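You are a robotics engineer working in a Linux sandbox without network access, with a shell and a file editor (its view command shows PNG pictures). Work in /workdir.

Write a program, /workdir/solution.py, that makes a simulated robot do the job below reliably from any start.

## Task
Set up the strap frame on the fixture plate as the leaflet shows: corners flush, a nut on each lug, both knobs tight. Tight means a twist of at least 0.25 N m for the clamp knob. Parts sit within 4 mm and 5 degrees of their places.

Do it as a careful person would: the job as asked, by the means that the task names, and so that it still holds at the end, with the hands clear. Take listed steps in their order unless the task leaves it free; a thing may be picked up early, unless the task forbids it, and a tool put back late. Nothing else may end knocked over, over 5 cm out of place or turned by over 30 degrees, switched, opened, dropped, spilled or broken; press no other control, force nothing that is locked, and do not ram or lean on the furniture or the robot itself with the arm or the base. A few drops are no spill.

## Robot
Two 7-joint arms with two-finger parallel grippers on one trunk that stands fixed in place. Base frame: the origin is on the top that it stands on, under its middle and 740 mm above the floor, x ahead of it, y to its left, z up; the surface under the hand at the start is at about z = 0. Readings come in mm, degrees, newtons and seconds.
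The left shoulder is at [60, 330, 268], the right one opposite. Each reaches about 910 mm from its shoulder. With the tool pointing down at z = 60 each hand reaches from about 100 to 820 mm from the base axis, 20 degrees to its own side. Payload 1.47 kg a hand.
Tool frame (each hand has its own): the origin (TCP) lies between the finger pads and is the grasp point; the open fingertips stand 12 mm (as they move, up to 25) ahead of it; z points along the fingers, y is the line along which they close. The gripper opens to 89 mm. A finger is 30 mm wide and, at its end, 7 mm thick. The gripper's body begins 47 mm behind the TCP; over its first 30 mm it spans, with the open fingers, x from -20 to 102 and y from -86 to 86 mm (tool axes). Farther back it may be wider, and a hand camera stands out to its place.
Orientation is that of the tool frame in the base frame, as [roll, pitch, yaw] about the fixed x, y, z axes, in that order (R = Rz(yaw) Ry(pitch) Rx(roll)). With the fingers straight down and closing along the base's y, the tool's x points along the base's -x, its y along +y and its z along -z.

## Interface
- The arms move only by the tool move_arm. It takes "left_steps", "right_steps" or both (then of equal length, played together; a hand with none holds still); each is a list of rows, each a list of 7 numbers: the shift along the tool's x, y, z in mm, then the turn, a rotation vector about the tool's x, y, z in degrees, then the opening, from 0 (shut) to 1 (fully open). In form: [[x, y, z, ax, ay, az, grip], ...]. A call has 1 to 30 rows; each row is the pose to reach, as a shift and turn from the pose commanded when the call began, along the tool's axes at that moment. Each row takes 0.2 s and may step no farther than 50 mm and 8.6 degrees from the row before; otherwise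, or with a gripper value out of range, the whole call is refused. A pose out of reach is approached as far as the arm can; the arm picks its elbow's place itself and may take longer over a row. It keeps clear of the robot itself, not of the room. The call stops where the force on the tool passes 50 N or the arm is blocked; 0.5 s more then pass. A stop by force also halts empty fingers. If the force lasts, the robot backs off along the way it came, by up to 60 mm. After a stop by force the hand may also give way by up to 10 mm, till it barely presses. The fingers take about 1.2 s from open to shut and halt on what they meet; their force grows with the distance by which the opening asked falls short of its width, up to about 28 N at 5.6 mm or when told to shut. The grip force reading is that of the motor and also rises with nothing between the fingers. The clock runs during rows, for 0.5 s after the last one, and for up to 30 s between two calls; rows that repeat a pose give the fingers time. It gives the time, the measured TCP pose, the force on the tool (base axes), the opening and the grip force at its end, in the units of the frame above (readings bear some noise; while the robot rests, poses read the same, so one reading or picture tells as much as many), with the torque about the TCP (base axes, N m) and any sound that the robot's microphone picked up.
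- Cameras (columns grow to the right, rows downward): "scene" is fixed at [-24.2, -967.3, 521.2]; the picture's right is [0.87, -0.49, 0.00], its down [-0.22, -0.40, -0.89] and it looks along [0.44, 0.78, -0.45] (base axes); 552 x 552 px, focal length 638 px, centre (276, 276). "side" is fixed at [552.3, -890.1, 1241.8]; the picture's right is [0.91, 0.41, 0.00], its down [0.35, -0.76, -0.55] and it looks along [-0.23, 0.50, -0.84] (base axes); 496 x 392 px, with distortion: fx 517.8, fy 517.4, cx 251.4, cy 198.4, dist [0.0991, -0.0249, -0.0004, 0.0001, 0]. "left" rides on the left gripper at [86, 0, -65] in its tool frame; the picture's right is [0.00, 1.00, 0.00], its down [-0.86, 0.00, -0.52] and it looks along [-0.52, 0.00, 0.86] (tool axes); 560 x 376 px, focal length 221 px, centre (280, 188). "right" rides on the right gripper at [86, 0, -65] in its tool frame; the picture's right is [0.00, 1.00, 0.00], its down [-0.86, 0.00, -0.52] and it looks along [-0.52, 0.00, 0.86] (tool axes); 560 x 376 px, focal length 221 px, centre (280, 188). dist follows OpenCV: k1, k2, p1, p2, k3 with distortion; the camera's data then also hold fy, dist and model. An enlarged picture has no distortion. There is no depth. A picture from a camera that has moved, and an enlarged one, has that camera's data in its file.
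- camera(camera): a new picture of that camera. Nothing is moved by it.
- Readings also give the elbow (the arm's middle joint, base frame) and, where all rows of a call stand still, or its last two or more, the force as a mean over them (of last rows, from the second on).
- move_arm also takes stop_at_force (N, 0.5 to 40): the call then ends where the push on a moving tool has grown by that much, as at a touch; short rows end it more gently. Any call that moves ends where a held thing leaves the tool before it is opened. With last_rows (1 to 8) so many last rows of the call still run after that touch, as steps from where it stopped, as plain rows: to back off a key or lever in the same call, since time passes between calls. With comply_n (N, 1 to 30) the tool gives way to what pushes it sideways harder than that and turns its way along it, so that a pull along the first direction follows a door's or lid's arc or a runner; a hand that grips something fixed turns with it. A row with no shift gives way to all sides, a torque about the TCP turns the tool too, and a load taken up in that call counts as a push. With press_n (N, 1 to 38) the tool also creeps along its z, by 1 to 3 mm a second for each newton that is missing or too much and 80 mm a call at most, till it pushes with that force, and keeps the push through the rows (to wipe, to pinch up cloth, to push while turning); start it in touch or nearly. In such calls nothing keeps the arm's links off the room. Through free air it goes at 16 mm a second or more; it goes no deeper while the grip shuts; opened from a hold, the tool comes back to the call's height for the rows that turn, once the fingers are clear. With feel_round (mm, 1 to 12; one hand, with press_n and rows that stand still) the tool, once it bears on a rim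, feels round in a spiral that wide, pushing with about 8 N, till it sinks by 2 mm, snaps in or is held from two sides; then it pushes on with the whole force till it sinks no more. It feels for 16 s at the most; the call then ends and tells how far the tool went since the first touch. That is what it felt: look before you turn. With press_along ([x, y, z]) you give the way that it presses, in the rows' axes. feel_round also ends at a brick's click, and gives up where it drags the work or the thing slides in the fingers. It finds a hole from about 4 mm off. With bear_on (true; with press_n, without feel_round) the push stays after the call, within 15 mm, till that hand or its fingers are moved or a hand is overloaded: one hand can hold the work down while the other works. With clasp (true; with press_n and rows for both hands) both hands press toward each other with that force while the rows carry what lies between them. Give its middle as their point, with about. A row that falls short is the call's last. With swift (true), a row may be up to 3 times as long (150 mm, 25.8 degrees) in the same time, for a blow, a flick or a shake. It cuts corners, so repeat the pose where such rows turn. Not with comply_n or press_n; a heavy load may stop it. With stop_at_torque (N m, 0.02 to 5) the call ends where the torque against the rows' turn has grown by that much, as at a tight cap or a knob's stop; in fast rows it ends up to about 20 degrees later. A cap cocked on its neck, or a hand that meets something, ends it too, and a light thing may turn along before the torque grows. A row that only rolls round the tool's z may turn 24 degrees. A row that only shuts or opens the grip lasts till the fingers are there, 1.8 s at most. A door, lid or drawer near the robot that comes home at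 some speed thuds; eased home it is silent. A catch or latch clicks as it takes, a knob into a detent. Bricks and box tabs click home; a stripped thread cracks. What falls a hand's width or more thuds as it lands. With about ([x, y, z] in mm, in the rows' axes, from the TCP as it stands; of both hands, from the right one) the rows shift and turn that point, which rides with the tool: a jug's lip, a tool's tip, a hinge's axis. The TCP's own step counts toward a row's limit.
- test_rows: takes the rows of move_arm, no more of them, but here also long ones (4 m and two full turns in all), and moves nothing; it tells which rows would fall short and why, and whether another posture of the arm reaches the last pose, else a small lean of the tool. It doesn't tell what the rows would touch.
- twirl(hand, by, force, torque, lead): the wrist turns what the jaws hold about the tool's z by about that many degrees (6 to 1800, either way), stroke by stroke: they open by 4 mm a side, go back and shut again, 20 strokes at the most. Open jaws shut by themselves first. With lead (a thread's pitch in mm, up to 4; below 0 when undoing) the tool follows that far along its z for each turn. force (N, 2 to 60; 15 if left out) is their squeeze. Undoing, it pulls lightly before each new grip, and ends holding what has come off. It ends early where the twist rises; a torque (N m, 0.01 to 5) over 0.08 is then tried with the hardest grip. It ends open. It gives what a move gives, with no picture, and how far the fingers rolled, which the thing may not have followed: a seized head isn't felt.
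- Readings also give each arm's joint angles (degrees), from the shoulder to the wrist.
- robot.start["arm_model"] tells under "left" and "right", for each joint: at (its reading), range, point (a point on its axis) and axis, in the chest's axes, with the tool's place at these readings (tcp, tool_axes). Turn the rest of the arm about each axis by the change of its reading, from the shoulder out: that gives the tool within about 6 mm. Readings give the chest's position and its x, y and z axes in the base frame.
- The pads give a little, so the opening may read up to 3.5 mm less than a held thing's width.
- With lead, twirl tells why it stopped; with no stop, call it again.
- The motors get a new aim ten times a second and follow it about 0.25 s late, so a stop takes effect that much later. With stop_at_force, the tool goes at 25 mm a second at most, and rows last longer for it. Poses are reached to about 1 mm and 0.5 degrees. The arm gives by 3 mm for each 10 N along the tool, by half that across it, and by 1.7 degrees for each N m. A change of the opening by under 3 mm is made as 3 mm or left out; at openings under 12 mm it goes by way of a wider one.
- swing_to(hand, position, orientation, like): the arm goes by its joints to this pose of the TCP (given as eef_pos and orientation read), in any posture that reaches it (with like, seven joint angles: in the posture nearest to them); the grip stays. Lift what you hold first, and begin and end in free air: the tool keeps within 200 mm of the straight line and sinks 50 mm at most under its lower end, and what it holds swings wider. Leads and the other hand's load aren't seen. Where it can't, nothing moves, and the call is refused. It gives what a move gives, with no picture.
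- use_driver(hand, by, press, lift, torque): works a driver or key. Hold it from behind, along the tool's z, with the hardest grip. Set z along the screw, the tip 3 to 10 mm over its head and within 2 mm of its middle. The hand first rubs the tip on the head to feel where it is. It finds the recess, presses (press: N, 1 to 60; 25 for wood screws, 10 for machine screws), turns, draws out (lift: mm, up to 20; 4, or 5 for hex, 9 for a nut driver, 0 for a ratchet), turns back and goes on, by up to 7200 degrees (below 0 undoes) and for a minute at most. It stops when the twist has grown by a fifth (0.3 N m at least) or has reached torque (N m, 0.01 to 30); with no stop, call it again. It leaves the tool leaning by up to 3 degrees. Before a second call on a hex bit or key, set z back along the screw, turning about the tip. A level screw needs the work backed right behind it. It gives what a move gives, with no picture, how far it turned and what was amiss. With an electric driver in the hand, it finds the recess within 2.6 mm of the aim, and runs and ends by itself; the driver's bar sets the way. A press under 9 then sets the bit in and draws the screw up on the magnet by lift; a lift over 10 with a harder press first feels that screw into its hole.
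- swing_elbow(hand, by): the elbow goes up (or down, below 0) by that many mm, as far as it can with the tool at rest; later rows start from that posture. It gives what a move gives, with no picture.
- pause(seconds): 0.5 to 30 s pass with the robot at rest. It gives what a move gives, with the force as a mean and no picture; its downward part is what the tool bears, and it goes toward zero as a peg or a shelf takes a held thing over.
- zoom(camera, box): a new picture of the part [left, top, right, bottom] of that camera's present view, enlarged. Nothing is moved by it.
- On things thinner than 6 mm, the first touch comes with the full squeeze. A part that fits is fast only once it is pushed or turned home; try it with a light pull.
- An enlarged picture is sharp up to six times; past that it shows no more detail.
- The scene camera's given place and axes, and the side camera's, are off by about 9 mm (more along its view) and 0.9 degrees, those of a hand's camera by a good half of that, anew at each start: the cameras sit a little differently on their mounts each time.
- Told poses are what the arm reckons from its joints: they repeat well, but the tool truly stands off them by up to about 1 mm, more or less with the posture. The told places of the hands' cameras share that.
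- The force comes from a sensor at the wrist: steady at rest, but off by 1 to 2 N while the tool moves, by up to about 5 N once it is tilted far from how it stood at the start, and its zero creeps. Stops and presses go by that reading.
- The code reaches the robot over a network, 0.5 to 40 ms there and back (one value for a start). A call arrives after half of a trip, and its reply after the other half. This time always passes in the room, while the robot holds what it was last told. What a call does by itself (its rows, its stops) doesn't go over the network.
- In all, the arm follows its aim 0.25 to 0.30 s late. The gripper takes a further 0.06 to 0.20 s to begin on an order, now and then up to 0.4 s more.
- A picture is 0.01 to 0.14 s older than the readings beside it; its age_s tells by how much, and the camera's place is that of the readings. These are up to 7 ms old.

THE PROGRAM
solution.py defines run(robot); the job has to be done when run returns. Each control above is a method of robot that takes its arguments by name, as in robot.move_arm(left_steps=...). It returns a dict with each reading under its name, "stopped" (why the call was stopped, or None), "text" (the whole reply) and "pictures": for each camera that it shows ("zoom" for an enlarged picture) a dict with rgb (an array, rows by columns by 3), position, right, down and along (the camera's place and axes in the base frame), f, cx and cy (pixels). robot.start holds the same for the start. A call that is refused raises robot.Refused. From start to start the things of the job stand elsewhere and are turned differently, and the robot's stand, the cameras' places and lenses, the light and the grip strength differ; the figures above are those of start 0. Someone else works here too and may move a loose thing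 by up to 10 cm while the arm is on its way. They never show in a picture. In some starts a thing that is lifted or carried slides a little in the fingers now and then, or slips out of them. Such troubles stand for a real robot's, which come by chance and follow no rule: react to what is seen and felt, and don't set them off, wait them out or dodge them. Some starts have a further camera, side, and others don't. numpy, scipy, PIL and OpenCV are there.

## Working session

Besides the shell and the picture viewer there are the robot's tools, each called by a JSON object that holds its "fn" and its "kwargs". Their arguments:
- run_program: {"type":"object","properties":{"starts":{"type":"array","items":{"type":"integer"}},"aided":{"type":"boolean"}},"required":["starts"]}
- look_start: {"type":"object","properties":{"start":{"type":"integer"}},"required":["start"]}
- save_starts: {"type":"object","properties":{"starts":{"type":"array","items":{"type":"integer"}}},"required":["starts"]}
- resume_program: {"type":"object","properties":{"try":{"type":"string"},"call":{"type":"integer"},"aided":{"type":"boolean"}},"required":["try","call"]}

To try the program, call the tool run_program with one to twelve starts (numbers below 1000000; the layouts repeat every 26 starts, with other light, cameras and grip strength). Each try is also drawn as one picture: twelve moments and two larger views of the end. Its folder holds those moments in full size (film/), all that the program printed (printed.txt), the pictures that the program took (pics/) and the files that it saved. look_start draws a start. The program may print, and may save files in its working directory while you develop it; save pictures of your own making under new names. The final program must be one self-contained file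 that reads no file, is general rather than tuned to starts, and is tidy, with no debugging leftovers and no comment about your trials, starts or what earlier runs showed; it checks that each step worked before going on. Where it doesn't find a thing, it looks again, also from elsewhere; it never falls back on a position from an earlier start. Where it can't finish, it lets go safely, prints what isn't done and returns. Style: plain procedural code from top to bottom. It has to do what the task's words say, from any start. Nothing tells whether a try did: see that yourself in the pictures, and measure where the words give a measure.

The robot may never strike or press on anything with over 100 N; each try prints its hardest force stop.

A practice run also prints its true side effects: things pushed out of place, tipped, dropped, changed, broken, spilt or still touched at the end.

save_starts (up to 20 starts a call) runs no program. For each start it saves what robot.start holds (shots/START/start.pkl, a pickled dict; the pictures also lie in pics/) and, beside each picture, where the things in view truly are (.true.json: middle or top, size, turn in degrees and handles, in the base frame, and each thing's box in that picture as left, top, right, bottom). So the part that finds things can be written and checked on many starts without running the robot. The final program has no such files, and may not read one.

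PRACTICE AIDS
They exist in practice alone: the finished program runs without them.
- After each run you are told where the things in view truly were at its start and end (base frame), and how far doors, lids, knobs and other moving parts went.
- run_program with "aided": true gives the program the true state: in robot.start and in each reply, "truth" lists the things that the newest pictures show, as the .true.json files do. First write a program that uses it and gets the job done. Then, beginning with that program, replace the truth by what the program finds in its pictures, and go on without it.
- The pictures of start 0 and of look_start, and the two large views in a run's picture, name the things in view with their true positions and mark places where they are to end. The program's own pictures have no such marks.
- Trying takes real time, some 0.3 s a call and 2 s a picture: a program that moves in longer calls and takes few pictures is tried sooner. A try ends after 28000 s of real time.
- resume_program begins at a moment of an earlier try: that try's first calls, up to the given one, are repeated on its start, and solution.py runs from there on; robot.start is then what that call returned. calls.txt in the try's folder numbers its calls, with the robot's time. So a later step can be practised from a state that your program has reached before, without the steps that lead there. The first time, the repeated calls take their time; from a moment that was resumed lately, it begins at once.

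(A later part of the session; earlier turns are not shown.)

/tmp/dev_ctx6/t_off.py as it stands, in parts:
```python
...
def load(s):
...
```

{"fn": "run_program", "kwargs": {"starts": [23,24,25,230,208,215,216,214,209,223]}}

```text
start 23: the program ran to its end; ended at 1511 s after 1012 calls; force stops 0; side effects: none; picture: runs/043_start23/film.png
truly, at the start (base frame, mm): stop pin middle [531.0, -353.0, 21.0], turned 163.0 degrees; stop pin middle [221.0, -118.0, 21.0], turned 48.0 degrees; stop pin middle [212.0, -250.0, 21.0], turned 62.0 degrees; stop pin middle [385.0, -329.0, 21.0], turned 126.0 degrees; locating pin middle [182.0, 164.0, 6.0], turned 95.0 degrees; strap lug middle [411.0, -52.0, 18.0], turned -90.0 degrees; weld nut middle [503.0, 45.0, 5.0], turned 2.0 degrees; long frame tube middle [166.0, 487.0, 13.0], turned -129.0 degrees; short frame tube middle [416.0, 624.0, 13.0], turned 141.0 degrees; clamp bar middle [505.0, 266.0, 5.0], turned -171.0 degrees; thick washer middle [411.0, -172.0, 18.0], turned -90.0 degrees; locating pin middle [497.0, 126.0, 24.0], turned -63.0 degrees; strap lug middle [411.0, -114.0, 18.0], turned -90.0 degrees; weld nut middle [460.0, 146.0, 5.0], turned 177.0 degrees; long frame tube middle [329.0, 518.0, 13.0], turned -86.0 degrees; short frame tube middle [416.0, 439.0, 13.0], turned -117.0 degrees
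truly, at the end (base frame, mm): stop pin middle [256.0, 105.0, 27.0], turned -116.0 degrees; stop pin middle [406.0, 255.0, 27.0], turned 100.0 degrees; stop pin middle [256.0, 255.0, 27.0], turned 101.0 degrees; stop pin middle [406.0, 105.0, 27.0], turned 169.0 degrees; locating pin middle [306.0, 55.0, 28.0], turned 107.0 degrees; strap lug middle [357.0, 304.0, 21.0], turned -90.0 degrees; weld nut middle [306.0, 56.0, 29.0], turned 30.0 degrees; long frame tube middle [382.0, 180.0, 31.0], turned 90.0 degrees; short frame tube middle [331.0, 89.0, 31.0], turned 90.0 degrees; clamp bar middle [331.0, 230.0, 48.0], turned -90.0 degrees; thick washer middle [331.0, 230.0, 55.0], turned -119.0 degrees; locating pin middle [356.0, 305.0, 28.0], turned -46.0 degrees; strap lug middle [306.0, 56.0, 21.0], turned -90.0 degrees; weld nut middle [356.0, 304.0, 29.0], turned -90.0 degrees; long frame tube middle [281.0, 181.0, 31.0], turned 90.0 degrees; short frame tube middle [331.0, 271.0, 31.0], turned -90.0 degrees
Trying again: the locating pin has slipped out of the fingers.
The frame is set up and both knobs are tight.

start 24: the program ran to its end; ended at 1451 s after 912 calls; force stops 0; side effects: none; picture: runs/043_start24/film.png
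truly, at the start (base frame, mm): stop pin middle [150.0, -90.0, 21.0], turned -129.0 degrees; stop pin middle [149.0, -211.0, 21.0], turned -84.0 degrees; stop pin middle [156.0, -489.0, 21.0], turned -29.0 degrees; stop pin middle [76.0, -219.0, 21.0], turned -157.0 degrees; locating pin middle [531.0, -87.0, 24.0], turned -144.0 degrees; strap lug middle [411.0, -252.0, 18.0], turned -90.0 degrees; weld nut middle [257.0, -205.0, 5.0], turned 131.0 degrees; long frame tube middle [331.0, 433.0, 13.0], turned 148.0 degrees; short frame tube middle [635.0, 293.0, 13.0], turned -106.0 degrees; clamp bar middle [137.0, 202.0, 5.0], turned -124.0 degrees; thick washer middle [411.0, -372.0, 18.0], turned -90.0 degrees; locating pin middle [459.0, -188.0, 24.0], turned -72.0 degrees; strap lug middle [411.0, -314.0, 18.0], turned -90.0 degrees; weld nut middle [643.0, -328.0, 5.0], turned -11.0 degrees; long frame tube middle [448.0, 281.0, 13.0], turned -22.0 degrees; short frame tube middle [521.0, 33.0, 13.0], turned -154.0 degrees
truly, at the end (base frame, mm): stop pin middle [406.0, 55.0, 27.0], turned -100.0 degrees; stop pin middle [406.0, -95.0, 27.0], turned -144.0 degrees; stop pin middle [256.0, 55.0, 27.0], turned 81.0 degrees; stop pin middle [256.0, -95.0, 27.0], turned 108.0 degrees; locating pin middle [306.0, -145.0, 28.0], turned -143.0 degrees; strap lug middle [356.0, 106.0, 21.0], turned -90.0 degrees; weld nut middle [356.0, 105.0, 29.0], turned 150.0 degrees; long frame tube middle [382.0, -20.0, 31.0], turned 90.0 degrees; short frame tube middle [331.0, 72.0, 31.0], turned -90.0 degrees; clamp bar middle [331.0, -69.0, 48.0], turned -90.0 degrees; thick washer middle [331.0, 30.0, 55.0], turned 60.0 degrees; locating pin middle [356.0, 105.0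, 28.0], turned -41.0 degrees; strap lug middle [306.0, -144.0, 21.0], turned -90.0 degrees; weld nut middle [306.0, -145.0, 29.0], turned 30.0 degrees; long frame tube middle [281.0, -19.0, 31.0], turned -90.0 degrees; short frame tube middle [331.0, -111.0, 31.0], turned -90.0 degrees
Trying again: the short tube is not where it was.
The frame is set up and both knobs are tight.

start 25: the program ran to its end; ended at 6499 s after 4953 calls; force stops 0; side effects: none; picture: runs/043_start25/film.png
truly, at the start (base frame, mm): stop pin middle [148.0, -472.0, 21.0], turned 69.0 degrees; stop pin middle [615.0, -460.0, 21.0], turned -45.0 degrees; stop pin middle [163.0, -257.0, 21.0], turned -41.0 degrees; stop pin middle [402.0, -596.0, 21.0], turned 59.0 degrees; locating pin middle [490.0, -324.0, 24.0], turned 57.0 degrees; strap lug middle [411.0, -352.0, 18.0], turned -90.0 degrees; weld nut middle [533.0, -433.0, 5.0], turned 112.0 degrees; long frame tube middle [269.0, 160.0, 13.0], turned -92.0 degrees; short frame tube middle [84.0, 88.0, 13.0], turned -18.0 degrees; clamp bar middle [499.0, -99.0, 5.0], turned -138.0 degrees; thick washer middle [411.0, -472.0, 18.0], turned -90.0 degrees; locating pin middle [476.0, -267.0, 24.0], turned 61.0 degrees; strap lug middle [410.0, -420.0, 18.0], turned -86.0 degrees; weld nut middle [496.0, -638.0, 5.0], turned -176.0 degrees; long frame tube middle [491.0, 222.0, 13.0], turned -179.0 degrees; short frame tube middle [414.0, 328.0, 13.0], turned -18.0 degrees
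truly, at the end (base frame, mm): stop pin middle [256.0, -195.0, 27.0], turned 153.0 degrees; stop pin middle [406.0, -195.0, 27.0], turned -101.0 degrees; stop pin middle [256.0, -45.0, 27.0], turned -124.0 degrees; stop pin middle [406.0, -45.0, 27.0], turned 146.0 degrees; locating pin middle [356.0, 5.0, 28.0], turned 102.0 degrees; strap lug middle [356.0, 5.0, 21.0], turned 90.0 degrees; weld nut middle [306.0, -244.0, 29.0], turned -149.0 degrees; long frame tube middle [281.0, -118.0, 31.0], turned -90.0 degrees; short frame tube middle [331.0, -210.0, 31.0], turned -90.0 degrees; clamp bar middle [332.0, -69.0, 48.0], turned -90.0 degrees; thick washer middle [331.0, -70.0, 55.0], turned 34.0 degrees; locating pin middle [306.0, -245.0, 28.0], turned 57.0 degrees; strap lug middle [306.0, -244.0, 21.0], turned 90.0 degrees; weld nut middle [356.0, 5.0, 29.0], turned 150.0 degrees; long frame tube middle [381.0, -121.0, 31.0], turned 90.0 degrees; short frame tube middle [332.0, -29.0, 31.0], turned -90.0 degrees
Trying again: the stop pin has slipped out of the fingers.
Trying again: the stop pin has slipped out of the fingers.
Trying again: the lug has slipped out of the fingers.
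Trying again: the fingers did not close on the lug.
Trying again: the fingers did not close on the lug.
Trying again: the fingers did not close on the lug.
Trying again: the lug has slipped out of the fingers.
Trying again: the fingers did not close on the lug.
Trying again: the fingers did not close on the lug.
Trying again: the fingers did not close on the lug.
Trying again: the hand met something on its way down to the nut.
Trying again: the nut is not where it was.
Trying again: the hand met something on its way down to the nut.
Trying again: the hand met something on its way down to the nut.
Trying again: the nut is not where it was.
Trying again: the hand met something on its way down to the nut.
Trying again: the hand met something on its way down to the nut.
Trying again: the hand met something on its way down to the nut.
Trying again: the nut is not where it was.
Trying again: the hand met something on its way down to the nut.
Trying again: the nut is not where it was.
Trying again: the hand met something on its way down to the nut.
Trying again: the hand met something on its way down to the nut.
Trying again: the nut is not where it was.
Trying again: the nut is not where it was.
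Trying again: the hand met something on its way down to the nut.
Trying again: the hand met something on its way down to the nut.
Trying again: the hand met something on its way down to the nut.
Trying again: the hand met something on its way down to the nut.
Trying again: the hand met something on its way down to the nut.
Trying again: the hand met something on its way down to the nut.
Trying again: the hand met something on its way down to the nut.
Trying again: the nut is not where it was.
Trying again: the nut is not where it was.
Trying again: there is no way to grip the nut.
Trying again: there is no way to grip the nut.
Trying again: there is no way to grip the nut.
The frame is set up and both knobs are tight.

start 230: the program ran to its end; ended at 1762 s after 1151 calls; force stops 0; side effects: none; picture: runs/043_start230/film.png
truly, at the start (base frame, mm): stop pin middle [143.0, -116.0, 21.0], turned 110.0 degrees; stop pin middle [357.0, -529.0, 21.0], turned 153.0 degrees; stop pin middle [490.0, -196.0, 21.0], turned -171.0 degrees; stop pin middle [143.0, -234.0, 21.0], turned 83.0 degrees; locating pin middle [197.0, -284.0, 24.0], turned 10.0 degrees; strap lug middle [411.0, -252.0, 18.0], turned -90.0 degrees; weld nut middle [157.0, -324.0, 5.0], turned -148.0 degrees; long frame tube middle [142.0, 168.0, 13.0], turned -2.0 degrees; short frame tube middle [313.0, 314.0, 13.0], turned 173.0 degrees; clamp bar middle [551.0, 337.0, 5.0], turned -15.0 degrees; thick washer middle [411.0, -372.0, 18.0], turned -90.0 degrees; locating pin middle [189.0, -9.0, 24.0], turned 57.0 degrees; strap lug middle [411.0, -314.0, 18.0], turned -90.0 degrees; weld nut middle [192.0, -57.0, 5.0], turned -178.0 degrees; long frame tube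 middle [316.0, 503.0, 13.0], turned 167.0 degrees; short frame tube middle [455.0, 168.0, 13.0], turned 80.0 degrees
truly, at the end (base frame, mm): stop pin middle [406.0, -95.0, 27.0], turned 146.0 degrees; stop pin middle [256.0, 55.0, 27.0], turned -111.0 degrees; stop pin middle [256.0, -95.0, 27.0], turned 6.0 degrees; stop pin middle [406.0, 55.0, 27.0], turned 19.0 degrees; locating pin middle [356.0, 105.0, 28.0], turned -19.0 degrees; strap lug middle [356.0, 105.0, 21.0], turned -90.0 degrees; weld nut middle [306.0, -146.0, 29.0], turned -30.0 degrees; long frame tube middle [281.0, -19.0, 31.0], turned -90.0 degrees; short frame tube middle [331.0, -111.0, 31.0], turned 90.0 degrees; clamp bar middle [332.0, -70.0, 48.0], turned -90.0 degrees; thick washer middle [331.0, -70.0, 55.0], turned 44.0 degrees; locating pin middle [306.0, -145.0, 28.0], turned 67.0 degrees; strap lug middle [306.0, -146.0, 21.0], turned -90.0 degrees; weld nut middle [356.0, 104.0, 29.0], turned -150.0 degrees; long frame tube middle [381.0, -21.0, 31.0], turned 90.0 degrees; short frame tube middle [331.0, 71.0, 31.0], turned 90.0 degrees
Trying again: the stop pin is not where it was.
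Trying again: the long tube has slipped out of the fingers.
The frame is set up and both knobs are tight.

start 208: the program ran to its end; ended at 1592 s after 1027 calls; force stops 0; side effects: none; picture: runs/043_start208/film.png
truly, at the start (base frame, mm): stop pin middle [518.0, -474.0, 21.0], turned 152.0 degrees; stop pin middle [166.0, -380.0, 21.0], turned 32.0 degrees; stop pin middle [111.0, -239.0, 21.0], turned -64.0 degrees; stop pin middle [85.0, -447.0, 21.0], turned -146.0 degrees; locating pin middle [269.0, -565.0, 24.0], turned -17.0 degrees; strap lug middle [411.0, -352.0, 18.0], turned -90.0 degrees; weld nut middle [355.0, -324.0, 5.0], turned 120.0 degrees; long frame tube middle [248.0, 184.0, 13.0], turned -90.0 degrees; short frame tube middle [403.0, 197.0, 13.0], turned 45.0 degrees; clamp bar middle [432.0, 92.0, 5.0], turned 50.0 degrees; thick washer middle [411.0, -472.0, 18.0], turned -90.0 degrees; locating pin middle [492.0, -366.0, 24.0], turned -65.0 degrees; strap lug middle [411.0, -414.0, 18.0], turned -90.0 degrees; weld nut middle [455.0, -188.0, 5.0], turned -83.0 degrees; long frame tube middle [446.0, 280.0, 13.0], turned -172.0 degrees; short frame tube middle [91.0, -49.0, 13.0], turned -149.0 degrees
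truly, at the end (base frame, mm): stop pin middle [406.0, -45.0, 27.0], turned -165.0 degrees; stop pin middle [406.0, -195.0, 27.0], turned 70.0 degrees; stop pin middle [256.0, -195.0, 27.0], turned -26.0 degrees; stop pin middle [256.0, -45.0, 27.0], turned 1.0 degrees; locating pin middle [306.0, -245.0, 28.0], turned 46.0 degrees; strap lug middle [356.0, 6.0, 21.0], turned 90.0 degrees; weld nut middle [306.0, -245.0, 29.0], turned -90.0 degrees; long frame tube middle [281.0, -120.0, 31.0], turned -90.0 degrees; short frame tube middle [331.0, -30.0, 31.0], turned 90.0 degrees; clamp bar middle [332.0, -170.0, 48.0], turned 90.0 degrees; thick washer middle [331.0, -70.0, 55.0], turned 44.0 degrees; locating pin middle [356.0, 5.0, 28.0], turned -10.0 degrees; strap lug middle [306.0, -245.0, 21.0], turned 90.0 degrees; weld nut middle [356.0, 5.0, 29.0], turned -30.0 degrees; long frame tube middle [381.0, -120.0, 31.0], turned 90.0 degrees; short frame tube middle [331.0, -212.0, 31.0], turned -90.0 degrees
Trying again: the stop pin is not where it was.
Trying again: the long tube has slipped out of the fingers.
The frame is set up and both knobs are tight.

start 215: the program ran to its end; ended at 1395 s after 831 calls; force stops 0; side effects: none; picture: runs/043_start215/film.png
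truly, at the start (base frame, mm): stop pin middle [162.0, 26.0, 21.0], turned -7.0 degrees; stop pin middle [503.0, -361.0, 21.0], turned 163.0 degrees; stop pin middle [351.0, -496.0, 21.0], turned 22.0 degrees; stop pin middle [165.0, -443.0, 21.0], turned -50.0 degrees; locating pin middle [250.0, -439.0, 24.0], turned -58.0 degrees; strap lug middle [411.0, -252.0, 18.0], turned -90.0 degrees; weld nut middle [488.0, -248.0, 5.0], turned -77.0 degrees; long frame tube middle [168.0, 340.0, 13.0], turned 95.0 degrees; short frame tube middle [389.0, 246.0, 13.0], turned 149.0 degrees; clamp bar middle [489.0, 147.0, 5.0], turned -86.0 degrees; thick washer middle [411.0, -372.0, 18.0], turned -90.0 degrees; locating pin middle [195.0, -286.0, 24.0], turned 16.0 degrees; strap lug middle [411.0, -314.0, 18.0], turned -90.0 degrees; weld nut middle [467.0, -111.0, 5.0], turned 5.0 degrees; long frame tube middle [235.0, 173.0, 13.0], turned -170.0 degrees; short frame tube middle [449.0, 441.0, 13.0], turned -85.0 degrees
truly, at the end (base frame, mm): stop pin middle [406.0, 55.0, 27.0], turned 22.0 degrees; stop pin middle [256.0, -95.0, 27.0], turned -150.0 degrees; stop pin middle [256.0, 55.0, 27.0], turned 117.0 degrees; stop pin middle [406.0, -95.0, 27.0], turned 22.0 degrees; locating pin middle [306.0, -145.0, 28.0], turned 0.0 degrees; strap lug middle [306.0, -145.0, 21.0], turned -90.0 degrees; weld nut middle [356.0, 104.0, 29.0], turned -30.0 degrees; long frame tube middle [281.0, -20.0, 31.0], turned -90.0 degrees; short frame tube middle [330.0, -111.0, 31.0], turned 90.0 degrees; clamp bar middle [331.0, 30.0, 48.0], turned -90.0 degrees; thick washer middle [331.0, 30.0, 55.0], turned 50.0 degrees; locating pin middle [356.0, 105.0, 28.0], turned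 -12.0 degrees; strap lug middle [355.0, 105.0, 21.0], turned -90.0 degrees; weld nut middle [306.0, -145.0, 29.0], turned 30.0 degrees; long frame tube middle [381.0, -19.0, 31.0], turned -90.0 degrees; short frame tube middle [331.0, 71.0, 31.0], turned -90.0 degrees
The frame is set up and both knobs are tight.

start 216: the program ran to its end; ended at 1806 s after 1184 calls; force stops 0; side effects: none; picture: runs/043_start216/film.png
truly, at the start (base frame, mm): stop pin middle [150.0, -272.0, 21.0], turned -34.0 degrees; stop pin middle [489.0, -208.0, 21.0], turned 175.0 degrees; stop pin middle [262.0, -12.0, 21.0], turned 35.0 degrees; stop pin middle [114.0, -97.0, 21.0], turned -10.0 degrees; locating pin middle [156.0, 156.0, 24.0], turned -169.0 degrees; strap lug middle [411.0, -52.0, 18.0], turned -90.0 degrees; weld nut middle [553.0, -93.0, 5.0], turned -76.0 degrees; long frame tube middle [81.0, 491.0, 13.0], turned 131.0 degrees; short frame tube middle [346.0, 492.0, 13.0], turned -83.0 degrees; clamp bar middle [495.0, 184.0, 5.0], turned 39.0 degrees; thick washer middle [411.0, -172.0, 18.0], turned -90.0 degrees; locating pin middle [331.0, -327.0, 24.0], turned 51.0 degrees; strap lug middle [411.0, -114.0, 18.0], turned -90.0 degrees; weld nut middle [476.0, 73.0, 5.0], turned 155.0 degrees; long frame tube middle [227.0, 462.0, 13.0], turned -87.0 degrees; short frame tube middle [447.0, 456.0, 13.0], turned -14.0 degrees
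truly, at the end (base frame, mm): stop pin middle [256.0, 105.0, 27.0], turned -169.0 degrees; stop pin middle [406.0, 105.0, 27.0], turned -154.0 degrees; stop pin middle [256.0, 255.0, 27.0], turned 56.0 degrees; stop pin middle [406.0, 255.0, 27.0], turned 63.0 degrees; locating pin middle [356.0, 305.0, 28.0], turned 177.0 degrees; strap lug middle [356.0, 305.0, 21.0], turned -90.0 degrees; weld nut middle [306.0, 55.0, 29.0], turned -90.0 degrees; long frame tube middle [280.0, 180.0, 31.0], turned -90.0 degrees; short frame tube middle [332.0, 271.0, 31.0], turned -90.0 degrees; clamp bar middle [331.0, 129.0, 48.0], turned 90.0 degrees; thick washer middle [331.0, 230.0, 55.0], turned -130.0 degrees; locating pin middle [306.0, 55.0, 28.0], turned 79.0 degrees; strap lug middle [305.0, 56.0, 21.0], turned -90.0 degrees; weld nut middle [356.0, 305.0, 29.0], turned 150.0 degrees; long frame tube middle [381.0, 180.0, 31.0], turned 90.0 degrees; short frame tube middle [331.0, 88.0, 31.0], turned -90.0 degrees
Trying again: the stop pin has slipped out of the fingers.
Trying again: the stop pin has slipped out of the fingers.
The frame is set up and both knobs are tight.

start 214: the program ran to its end; ended at 3200 s after 3286 calls; force stops 7, the hardest at 63 N; side effects: none; picture: runs/043_start214/film.png
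truly, at the start (base frame, mm): stop pin middle [541.0, -300.0, 21.0], turned -125.0 degrees; stop pin middle [500.0, -107.0, 21.0], turned 117.0 degrees; stop pin middle [170.0, -360.0, 21.0], turned -91.0 degrees; stop pin middle [532.0, -502.0, 21.0], turned -100.0 degrees; locating pin middle [130.0, -108.0, 24.0], turned 162.0 degrees; strap lug middle [411.0, -252.0, 18.0], turned -90.0 degrees; weld nut middle [142.0, -68.0, 5.0], turned 160.0 degrees; long frame tube middle [96.0, 168.0, 13.0], turned -154.0 degrees; short frame tube middle [487.0, 363.0, 13.0], turned 77.0 degrees; clamp bar middle [489.0, 270.0, 5.0], turned -104.0 degrees; thick washer middle [411.0, -372.0, 18.0], turned -90.0 degrees; locating pin middle [134.0, 54.0, 24.0], turned -176.0 degrees; strap lug middle [411.0, -314.0, 18.0], turned -90.0 degrees; weld nut middle [513.0, -231.0, 5.0], turned -105.0 degrees; long frame tube middle [307.0, 267.0, 13.0], turned -82.0 degrees; short frame tube middle [408.0, 352.0, 13.0], turned 3.0 degrees
truly, at the end (base frame, mm): stop pin middle [241.0, -116.0, 25.0], turned -76.0 degrees; stop pin middle [406.0, -95.0, 27.0], turned 124.0 degrees; stop pin middle [406.0, 55.0, 27.0], turned -32.0 degrees; stop pin middle [256.0, 55.0, 27.0], turned 7.0 degrees; locating pin middle [130.0, -108.0, 24.0], turned 162.0 degrees; strap lug middle [411.0, -252.0, 18.0], turned -90.0 degrees; weld nut middle [142.0, -68.0, 5.0], turned 160.0 degrees; long frame tube middle [96.0, 168.0, 13.0], turned -154.0 degrees; short frame tube middle [487.0, 363.0, 13.0], turned 77.0 degrees; clamp bar middle [489.0, 270.0, 5.0], turned -104.0 degrees; thick washer middle [411.0, -372.0, 18.0], turned -90.0 degrees; locating pin middle [134.0, 54.0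, 24.0], turned -176.0 degrees; strap lug middle [411.0, -314.0, 18.0], turned -90.0 degrees; weld nut middle [513.0, -231.0, 5.0], turned -105.0 degrees; long frame tube middle [307.0, 267.0, 13.0], turned -82.0 degrees; short frame tube middle [408.0, 352.0, 13.0], turned 3.0 degrees
Trying again: the stop pin has slipped out of the fingers.
Trying again: the stop pin has slipped out of the fingers.
Trying again: the stop pin has slipped out of the fingers.
Trying again: the stop pin has slipped out of the fingers.
Trying again: the stop pin has slipped out of the fingers.
Trying again: the stop pin has slipped out of the fingers.
Trying again: the stop pin has slipped out of the fingers.
Trying again: the stop pin has slipped out of the fingers.
Trying again: the stop pin has slipped out of the fingers.
Trying again: the stop pin has slipped out of the fingers.
Trying again: the stop pin has slipped out of the fingers.
Trying again: the stop pin has slipped out of the fingers.
Trying again: the stop pin has slipped out of the fingers.
Trying again: the stop pin has slipped out of the fingers.
Trying again: the stop pin has slipped out of the fingers.
Trying again: the stop pin has slipped out of the fingers.
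Trying again: the stop pin has slipped out of the fingers.
Trying again: the stop pin has slipped out of the fingers.
Trying again: the stop pin has slipped out of the fingers.
Trying again: the stop pin has slipped out of the fingers.
Trying again: the stop pin has slipped out of the fingers.
Trying again: the stop pin has slipped out of the fingers.
Trying again: the stop pin has slipped out of the fingers.
Trying again: the stop pin has slipped out of the fingers.
Trying again: the stop pin has slipped out of the fingers.
Trying again: the stop pin has slipped out of the fingers.
Trying again: the stop pin has slipped out of the fingers.
Trying again: the stop pin has slipped out of the fingers.
Trying again: the stop pin has slipped out of the fingers.
Trying again: the stop pin has slipped out of the fingers.
Trying again: the stop pin has slipped out of the fingers.
Trying again: the stop pin has slipped out of the fingers.
Stopped: the stop pin has slipped out of the fingers.
Not in place: stop pin, locating pin, locating pin, long tube, long tube, short tube, short tube, lug, lug, nut, nut, bar, bar, washer, washer, knob, knob.

start 209: the program ran to its end; ended at 1693 s after 1111 calls; force stops 0; side effects: none; picture: runs/043_start209/film.png
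truly, at the start (base frame, mm): stop pin middle [498.0, -216.0, 21.0], turned -63.0 degrees; stop pin middle [461.0, -63.0, 21.0], turned 127.0 degrees; stop pin middle [218.0, -167.0, 21.0], turned -52.0 degrees; stop pin middle [414.0, -461.0, 21.0], turned -54.0 degrees; locating pin middle [216.0, -437.0, 24.0], turned 120.0 degrees; strap lug middle [361.0, -202.0, 18.0], turned -90.0 degrees; weld nut middle [386.0, -148.0, 5.0], turned -168.0 degrees; long frame tube middle [156.0, 233.0, 13.0], turned -172.0 degrees; short frame tube middle [451.0, 126.0, 13.0], turned -103.0 degrees; clamp bar middle [470.0, 426.0, 5.0], turned -56.0 degrees; thick washer middle [361.0, -322.0, 18.0], turned -90.0 degrees; locating pin middle [98.0, -151.0, 24.0], turned 178.0 degrees; strap lug middle [361.0, -264.0, 18.0], turned -90.0 degrees; weld nut middle [449.0, -180.0, 5.0], turned -116.0 degrees; long frame tube middle [222.0, 457.0, 13.0], turned 47.0 degrees; short frame tube middle [442.0, 215.0, 13.0], turned -22.0 degrees
truly, at the end (base frame, mm): stop pin middle [356.0, 105.0, 27.0], turned 7.0 degrees; stop pin middle [206.0, 105.0, 27.0], turned 161.0 degrees; stop pin middle [206.0, -45.0, 27.0], turned -58.0 degrees; stop pin middle [356.0, -45.0, 27.0], turned 4.0 degrees; locating pin middle [306.0, 155.0, 28.0], turned -152.0 degrees; strap lug middle [305.0, 155.0, 21.0], turned -90.0 degrees; weld nut middle [306.0, 154.0, 29.0], turned 150.0 degrees; long frame tube middle [331.0, 30.0, 31.0], turned -90.0 degrees; short frame tube middle [281.0, 121.0, 31.0], turned 90.0 degrees; clamp bar middle [282.0, -20.0, 48.0], turned -90.0 degrees; thick washer middle [281.0, 80.0, 55.0], turned -119.0 degrees; locating pin middle [256.0, -95.0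, 28.0], turned 146.0 degrees; strap lug middle [255.0, -95.0, 21.0], turned -90.0 degrees; weld nut middle [255.0, -95.0, 29.0], turned -150.0 degrees; long frame tube middle [231.0, 31.0, 31.0], turned -90.0 degrees; short frame tube middle [281.0, -61.0, 31.0], turned -90.0 degrees
Trying again: the lug has slipped out of the fingers.
Trying again: the lug has slipped out of the fingers.
Trying again: the nut is not where it was.
The frame is set up and both knobs are tight.

start 223: the program ran to its end; ended at 2029 s after 1298 calls; force stops 0; side effects: none; picture: runs/043_start223/film.png
truly, at the start (base frame, mm): stop pin middle [349.0, -451.0, 21.0], turned -172.0 degrees; stop pin middle [247.0, -479.0, 21.0], turned 102.0 degrees; stop pin middle [349.0, -517.0, 21.0], turned 157.0 degrees; stop pin middle [515.0, 24.0, 21.0], turned 59.0 degrees; locating pin middle [545.0, -286.0, 24.0], turned 130.0 degrees; strap lug middle [411.0, -252.0, 18.0], turned -90.0 degrees; weld nut middle [360.0, -389.0, 5.0], turned 27.0 degrees; long frame tube middle [86.0, 149.0, 13.0], turned 5.0 degrees; short frame tube middle [194.0, 233.0, 13.0], turned 145.0 degrees; clamp bar middle [483.0, 279.0, 5.0], turned 128.0 degrees; thick washer middle [411.0, -372.0, 18.0], turned -90.0 degrees; locating pin middle [203.0, -187.0, 24.0], turned 40.0 degrees; strap lug middle [411.0, -312.0, 18.0], turned -89.0 degrees; weld nut middle [479.0, -300.0, 5.0], turned -52.0 degrees; long frame tube middle [355.0, 257.0, 13.0], turned -64.0 degrees; short frame tube middle [496.0, 386.0, 13.0], turned -178.0 degrees
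truly, at the end (base frame, mm): stop pin middle [406.0, 55.0, 27.0], turned -108.0 degrees; stop pin middle [256.0, -95.0, 27.0], turned 153.0 degrees; stop pin middle [406.0, -95.0, 27.0], turned -135.0 degrees; stop pin middle [256.0, 55.0, 27.0], turned 43.0 degrees; locating pin middle [306.0, -145.0, 28.0], turned -17.0 degrees; strap lug middle [356.0, 105.0, 21.0], turned -90.0 degrees; weld nut middle [356.0, 105.0, 29.0], turned 90.0 degrees; long frame tube middle [381.0, -21.0, 31.0], turned 90.0 degrees; short frame tube middle [331.0, 72.0, 31.0], turned 90.0 degrees; clamp bar middle [331.0, -71.0, 48.0], turned 90.0 degrees; thick washer middle [332.0, 30.0, 55.0], turned 55.0 degrees; locating pin middle [356.0, 105.0, 28.0], turned 89.0 degrees; strap lug middle [306.0, -145.0, 21.0], turned -90.0 degrees; weld nut middle [306.0, -145.0, 29.0], turned 30.0 degrees; long frame tube middle [281.0, -21.0, 31.0], turned -90.0 degrees; short frame tube middle [331.0, -112.0, 31.0], turned 90.0 degrees
Trying again: the stop pin has slipped out of the fingers.
Trying again: the locating pin has slipped out of the fingers.
Trying again: the bar has slipped out of the fingers.
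Trying again: the knob is not where it was.
The frame is set up and both knobs are tight.
```

```bash
cd /workdir; ls runs/043_start214 runs/043_start214/pics | head -20; ls runs/043_start214/pics | wc -l; grep -n -i "force\b\|left the\|blocked" runs/043_start214/calls.txt | grep -i "stopped\|left the\|blocked" | head -5; sed -n 1,5p runs/043_start214/calls.txt | cut -c1-400; wc -l runs/043_start214/calls.txt
```

```text
runs/043_start214:
calls.txt
film
film.png
pics
printed.txt
solution.py

runs/043_start214/pics:
000_left.json
000_left.png
000_right.json
000_right.png
000_scene.json
000_scene.png
000_side.json
000_side.png
014_zoom.json
014_zoom.png
019_zoom.json
3962
1 1.2 s move_arm
2 2.5 s move_arm
3 3.2 s move_arm
4 5.4 s swing_to
5 6.4 s pause
3286 runs/043_start214/calls.txt
```

View /workdir/runs/043_start214/film.png

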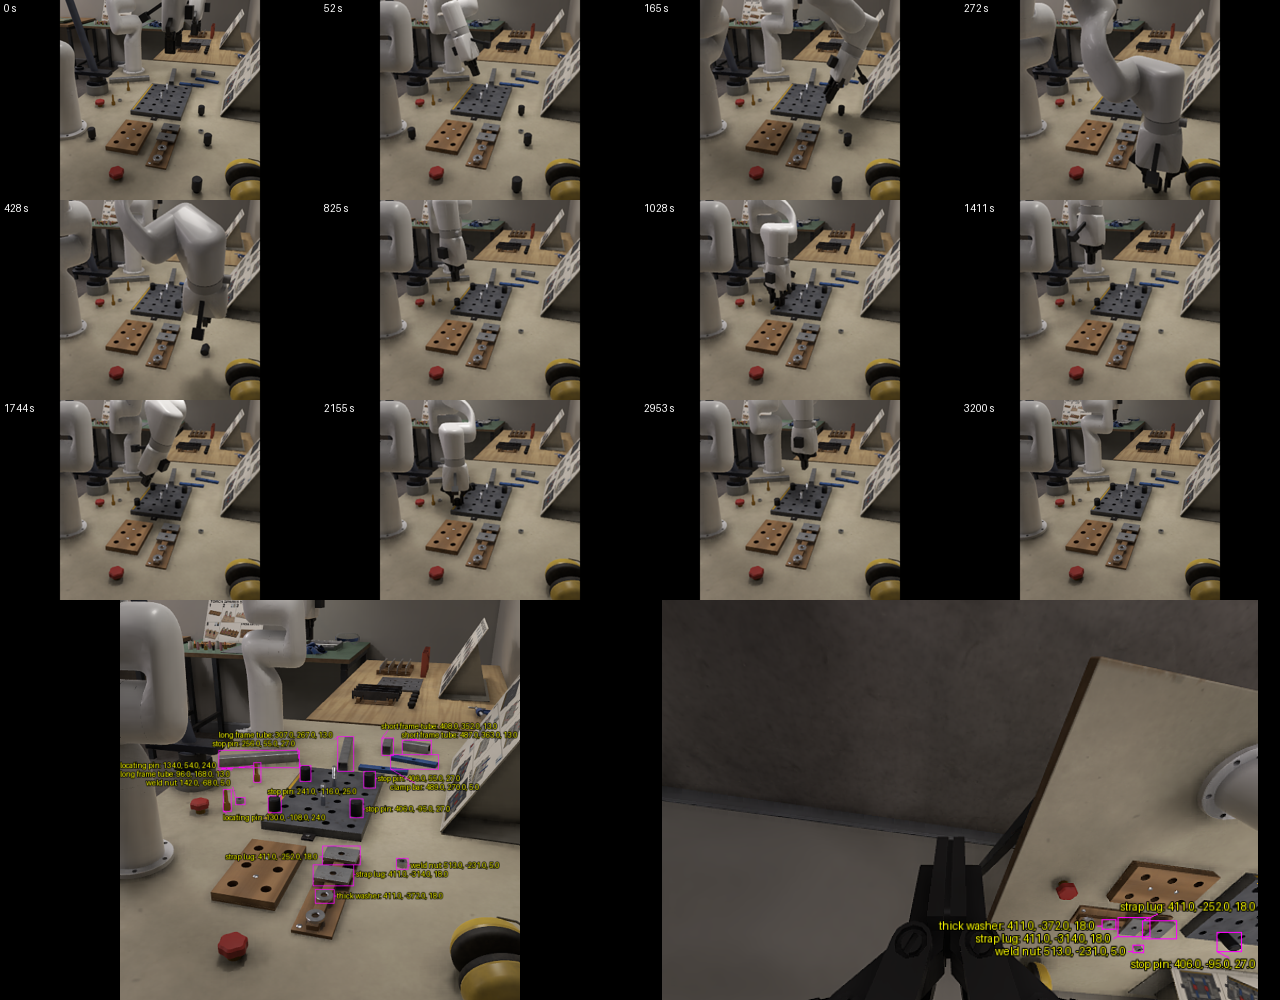

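```bash
cd /workdir/runs/043_start214 && awk '{print $4}' calls.txt | sort | uniq -c; grep -v -E "move_arm$|swing_to$|pause$|zoom$|test_rows$" calls.txt | head -50; ls film; python - <<'E'
import json,glob,os
# single close views (small box) -> times
C={int(l.split()[0]):l.split()[1:] for l in open('calls.txt')}
out=[]
for f in sorted(glob.glob('pics/*_zoom.json'),key=lambda f:int(os.path.basename(f).split('_')[0])):
    k=int(os.path.basename(f).split('_')[0]); d=json.load(open(f))
    if not out: print(d.keys())
    if 150<k<900 and C[k-1][2]!='zoom' or 150<k<900 and C[k+1][2]!='zoom' and C[k-2][2]!='zoom': out.append(1); print(k,C[k][0],[round(v) for v in d['position']],round(d.get('f',0)))
    out.append(0)
E
```

```text
    384 move_arm
    440 pause
    440 swing_to
     45 test_rows
   1977 zoom
00_0s.png
01_52s.png
02_165s.png
03_272s.png
04_428s.png
05_825s.png
06_1028s.png
07_1411s.png
08_1744s.png
09_2155s.png
10_2953s.png
11_3200s.png
dict_keys(['position', 'right', 'down', 'along', 'f', 'cx', 'cy', 'age_s'])
166 211.0 [625, -296, 137] 670
180 234.9 [539, -300, 312] 441
202 247.2 [470, -228, 294] 441
209 254.6 [329, -20, 258] 441
210 257.3 [329, -20, 258] 441
211 258.3 [329, -20, 258] 441
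214 260.1 [409, -10, 244] 221
216 264.8 [409, -10, 244] 441
217 266.0 [409, -10, 244] 441
218 271.5 [409, -10, 244] 441
222 274.8 [330, -10, 258] 221
223 277.6 [330, -10, 258] 441
224 278.8 [330, -10, 258] 441
225 279.5 [330, -10, 258] 441
226 282.4 [330, -10, 258] 441
241 291.5 [528, -590, 214] 905
256 309.0 [475, -366, 312] 221
257 309.0 [475, -366, 312] 441
264 313.0 [545, -440, 294] 221
271 317.3 [485, -358, 312] 221
278 320.3 [416, -283, 294] 221
287 329.8 [329, -20, 258] 221
289 335.6 [329, -20, 259] 441
290 337.1 [329, -20, 259] 441
291 340.2 [329, -20, 259] 441
294 343.2 [409, -10, 244] 221
295 343.2 [409, -10, 244] 441
296 345.0 [409, -10, 244] 441
297 345.0 [409, -10, 244] 441
298 345.0 [409, -10, 244] 441
301 346.2 [330, -10, 258] 221
302 348.4 [330, -10, 258] 441
303 350.6 [330, -10, 258] 441
304 351.3 [330, -10, 258] 441
305 352.4 [330, -10, 258] 441
310 357.1 [250, -19, 244] 441
311 357.1 [250, -19, 244] 441
312 358.1 [250, -19, 244] 441
313 358.1 [250, -19, 244] 441
318 369.7 [577, -74, 214] 766
320 371.6 [578, -74, 136] 600
330 381.6 [479, -54, 174] 221
331 382.4 [479, -54, 174] 427
333 383.9 [478, -54, 148] 428
339 397.9 [478, -54, 216] 221
363 415.4 [297, 128, 148] 430
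373 430.1 [299, 125, 218] 221
378 441.6 [537, -338, 234] 221
379 442.7 [537, -338, 234] 441
380 444.3 [537, -338, 234] 441
381 446.1 [537, -338, 234] 441
382 447.1 [537, -338, 234] 441
385 449.9 [592, -390, 220] 221
386 449.9 [592, -390, 220] 441
387 450.0 [592, -390, 220] 441
389 451.5 [592, -390, 220] 441
392 454.4 [544, -333, 234] 221
393 455.6 [544, -333, 234] 441
394 456.6 [544, -333, 234] 441
395 456.6 [544, -333, 234] 441
401 460.8 [490, -280, 221] 441
402 460.8 [490, -280, 221] 441
409 464.8 [526, -500, 164] 785
422 488.9 [225, -46, 258] 221
423 489.9 [225, -46, 258] 498
453 513.0 [151, -97, 295] 221
466 521.9 [329, -20, 258] 441
473 524.4 [409, -10, 244] 441
480 532.9 [329, -11, 258] 441
483 537.0 [249, -20, 244] 221
484 539.1 [249, -20, 244] 441
485 540.1 [249, -20, 244] 441
486 542.1 [249, -20, 244] 441
487 543.1 [249, -20, 244] 441
492 549.7 [238, -116, 234] 221
493 551.3 [238, -116, 234] 441
494 551.3 [238, -116, 234] 441
496 557.2 [238, -116, 234] 441
499 562.9 [313, -105, 221] 221
500 564.0 [313, -105, 221] 441
501 565.3 [313, -105, 221] 441
502 566.0 [313, -105, 221] 441
503 569.6 [313, -105, 221] 441
534 602.6 [270, -204, 211] 762
547 610.8 [241, -116, 313] 441
548 610.8 [241, -116, 313] 441
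554 613.8 [209, -214, 295] 441
555 613.8 [209, -214, 295] 441
561 625.0 [254, -123, 312] 441
562 626.0 [254, -123, 312] 441
563 626.0 [254, -123, 312] 441
569 630.0 [289, -27, 295] 441
570 630.0 [289, -27, 295] 441
576 634.3 [331, -22, 259] 221
577 634.3 [331, -22, 259] 441
583 637.3 [327, -103, 245] 221
584 637.3 [327, -103, 245] 441
590 643.5 [343, -23, 258] 221
591 643.5 [343, -23, 258] 441
592 645.1 [343, -23, 258] 441
593 645.1 [343, -23, 258] 441
597 655.4 [348, 58, 245] 221
598 656.5 [348, 58, 245] 441
599 657.7 [348, 58, 245] 441
600 658.9 [348, 58, 245] 441
601 659.6 [348, 58, 245] 441
624 678.0 [252, -121, 234] 441
631 695.8 [276, -49, 221] 441
662 719.8 [255, -123, 313] 221
669 723.7 [290, -26, 295] 221
692 738.9 [342, -24, 258] 221
694 744.7 [342, -24, 258] 441
695 746.0 [342, -24, 258] 441
696 749.1 [342, -24, 258] 441
699 752.8 [348, 58, 245] 221
700 753.6 [348, 58, 245] 441
701 760.0 [348, 58, 245] 441
702 761.0 [348, 58, 245] 441
703 761.0 [348, 58, 245] 441
709 764.9 [241, -117, 235] 441
710 764.9 [241, -117, 235] 441
716 769.0 [217, -189, 222] 441
717 769.0 [217, -189, 222] 441
723 772.1 [251, -122, 234] 441
724 772.1 [251, -122, 234] 441
730 790.4 [277, -50, 221] 441
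731 791.4 [277, -50, 221] 441
732 791.4 [277, -50, 221] 441
752 802.6 [242, -118, 313] 441
753 802.6 [242, -118, 313] 441
759 813.1 [209, -215, 294] 441
760 814.1 [209, -215, 294] 441
767 818.0 [254, -124, 313] 441
774 822.3 [290, -27, 295] 441
781 825.3 [331, -22, 259] 441
782 825.3 [331, -22, 259] 441
788 830.8 [327, -103, 244] 441
789 830.8 [327, -103, 244] 441
790 832.1 [327, -103, 244] 441
793 838.0 [342, -23, 258] 221
794 839.5 [342, -23, 258] 441
795 842.4 [342, -23, 258] 441
796 843.5 [342, -23, 258] 441
797 844.6 [342, -23, 258] 441
800 852.8 [348, 58, 245] 221
801 853.8 [348, 58, 245] 441
802 853.8 [348, 58, 245] 441
808 857.7 [241, -117, 235] 221
809 857.7 [241, -117, 235] 441
815 861.8 [217, -189, 222] 221
816 861.8 [217, -189, 222] 441
822 864.8 [250, -122, 234] 221
823 864.8 [250, -122, 234] 441
829 882.1 [276, -50, 222] 221
830 883.1 [276, -50, 222] 441
831 883.1 [276, -50, 222] 441
851 894.3 [242, -118, 313] 441
852 894.3 [242, -118, 313] 441
858 905.0 [210, -216, 295] 441
859 906.0 [210, -216, 295] 441
860 906.0 [210, -216, 295] 441
866 910.0 [255, -125, 313] 441
867 910.0 [255, -125, 313] 441
873 914.3 [290, -28, 296] 441
874 914.3 [290, -28, 296] 441
880 917.2 [331, -21, 259] 221
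881 917.3 [331, -21, 259] 441
887 926.0 [327, -103, 245] 221
888 926.0 [327, -103, 245] 441
889 927.3 [327, -103, 245] 441
890 927.3 [327, -103, 245] 441
894 937.4 [342, -24, 258] 221
895 938.9 [342, -24, 258] 441
896 940.0 [342, -24, 258] 441
897 941.5 [342, -24, 258] 441
898 942.3 [342, -24, 258] 441
```

```bash
cd /workdir/runs/043_start214 && sed -n '404,426p;515,545p' calls.txt | tr '\n' ';'; python - <<'E'
import json,glob,os,numpy as np
from PIL import Image,ImageDraw
def crop(k,p=(241,-116,25),w=45):
    f=glob.glob('pics/%03d_zoom.png'%k)
    if not f: return None
    d=json.load(open(f[0][:-3]+'json')); im=Image.open(f[0]).convert('RGB'); v=np.array(p)-d['position']; z=v@d['along']
    u=d['cx']+d['f']*(v@d['right'])/z; t=d['cy']+d['f']*(v@d['down'])/z; r=d['f']*w/z
    if not(0<u<im.width and 0<t<im.height): return None
    c=im.crop((u-r,t-r,u+r,t+r)).resize((300,300),Image.LANCZOS).point(lambda x:min(255,int(255*(x/255)**0.6))); ImageDraw.Draw(c).text((4,4),str(k),fill=(255,255,0)); return c
ks=[422,423]+list(range(486,540))+list(range(3200,3280))
C=[c for c in map(crop,ks) if c]; C=C[:12]+C[-4:]
S=Image.new('RGB',(1200,1200))
for i,c in enumerate(C): S.paste(c,(i%4*300,i//4*300))
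S.save('/tmp/s214.png')
E
```

```text
404 460.8 s zoom;405 460.8 s zoom;406 460.8 s zoom;407 463.7 s swing_to;408 464.7 s pause;409 464.8 s zoom;410 464.8 s zoom;411 464.8 s zoom;412 464.8 s zoom;413 464.8 s zoom;414 466.8 s swing_to;415 467.9 s pause;416 467.9 s zoom;417 467.9 s zoom;418 467.9 s zoom;419 467.9 s zoom;420 467.9 s zoom;421 482.6 s move_arm;422 488.9 s swing_to;423 489.9 s pause;424 489.9 s zoom;425 489.9 s zoom;426 489.9 s zoom;515 574.6 s zoom;516 574.6 s zoom;517 578.4 s swing_to;518 579.4 s pause;519 579.4 s zoom;520 579.4 s zoom;521 579.5 s zoom;522 579.5 s zoom;523 579.5 s zoom;524 581.5 s swing_to;525 582.5 s pause;526 582.5 s zoom;527 582.5 s zoom;528 582.5 s zoom;529 582.6 s zoom;530 582.6 s zoom;531 595.3 s move_arm;532 601.6 s swing_to;533 602.6 s pause;534 602.6 s zoom;535 602.6 s zoom;536 602.6 s zoom;537 602.6 s zoom;538 602.6 s zoom;539 605.5 s swing_to;540 606.6 s pause;541 606.6 s zoom;542 606.6 s zoom;543 606.6 s zoom;544 606.6 s zoom;545 606.6 s zoom;
```

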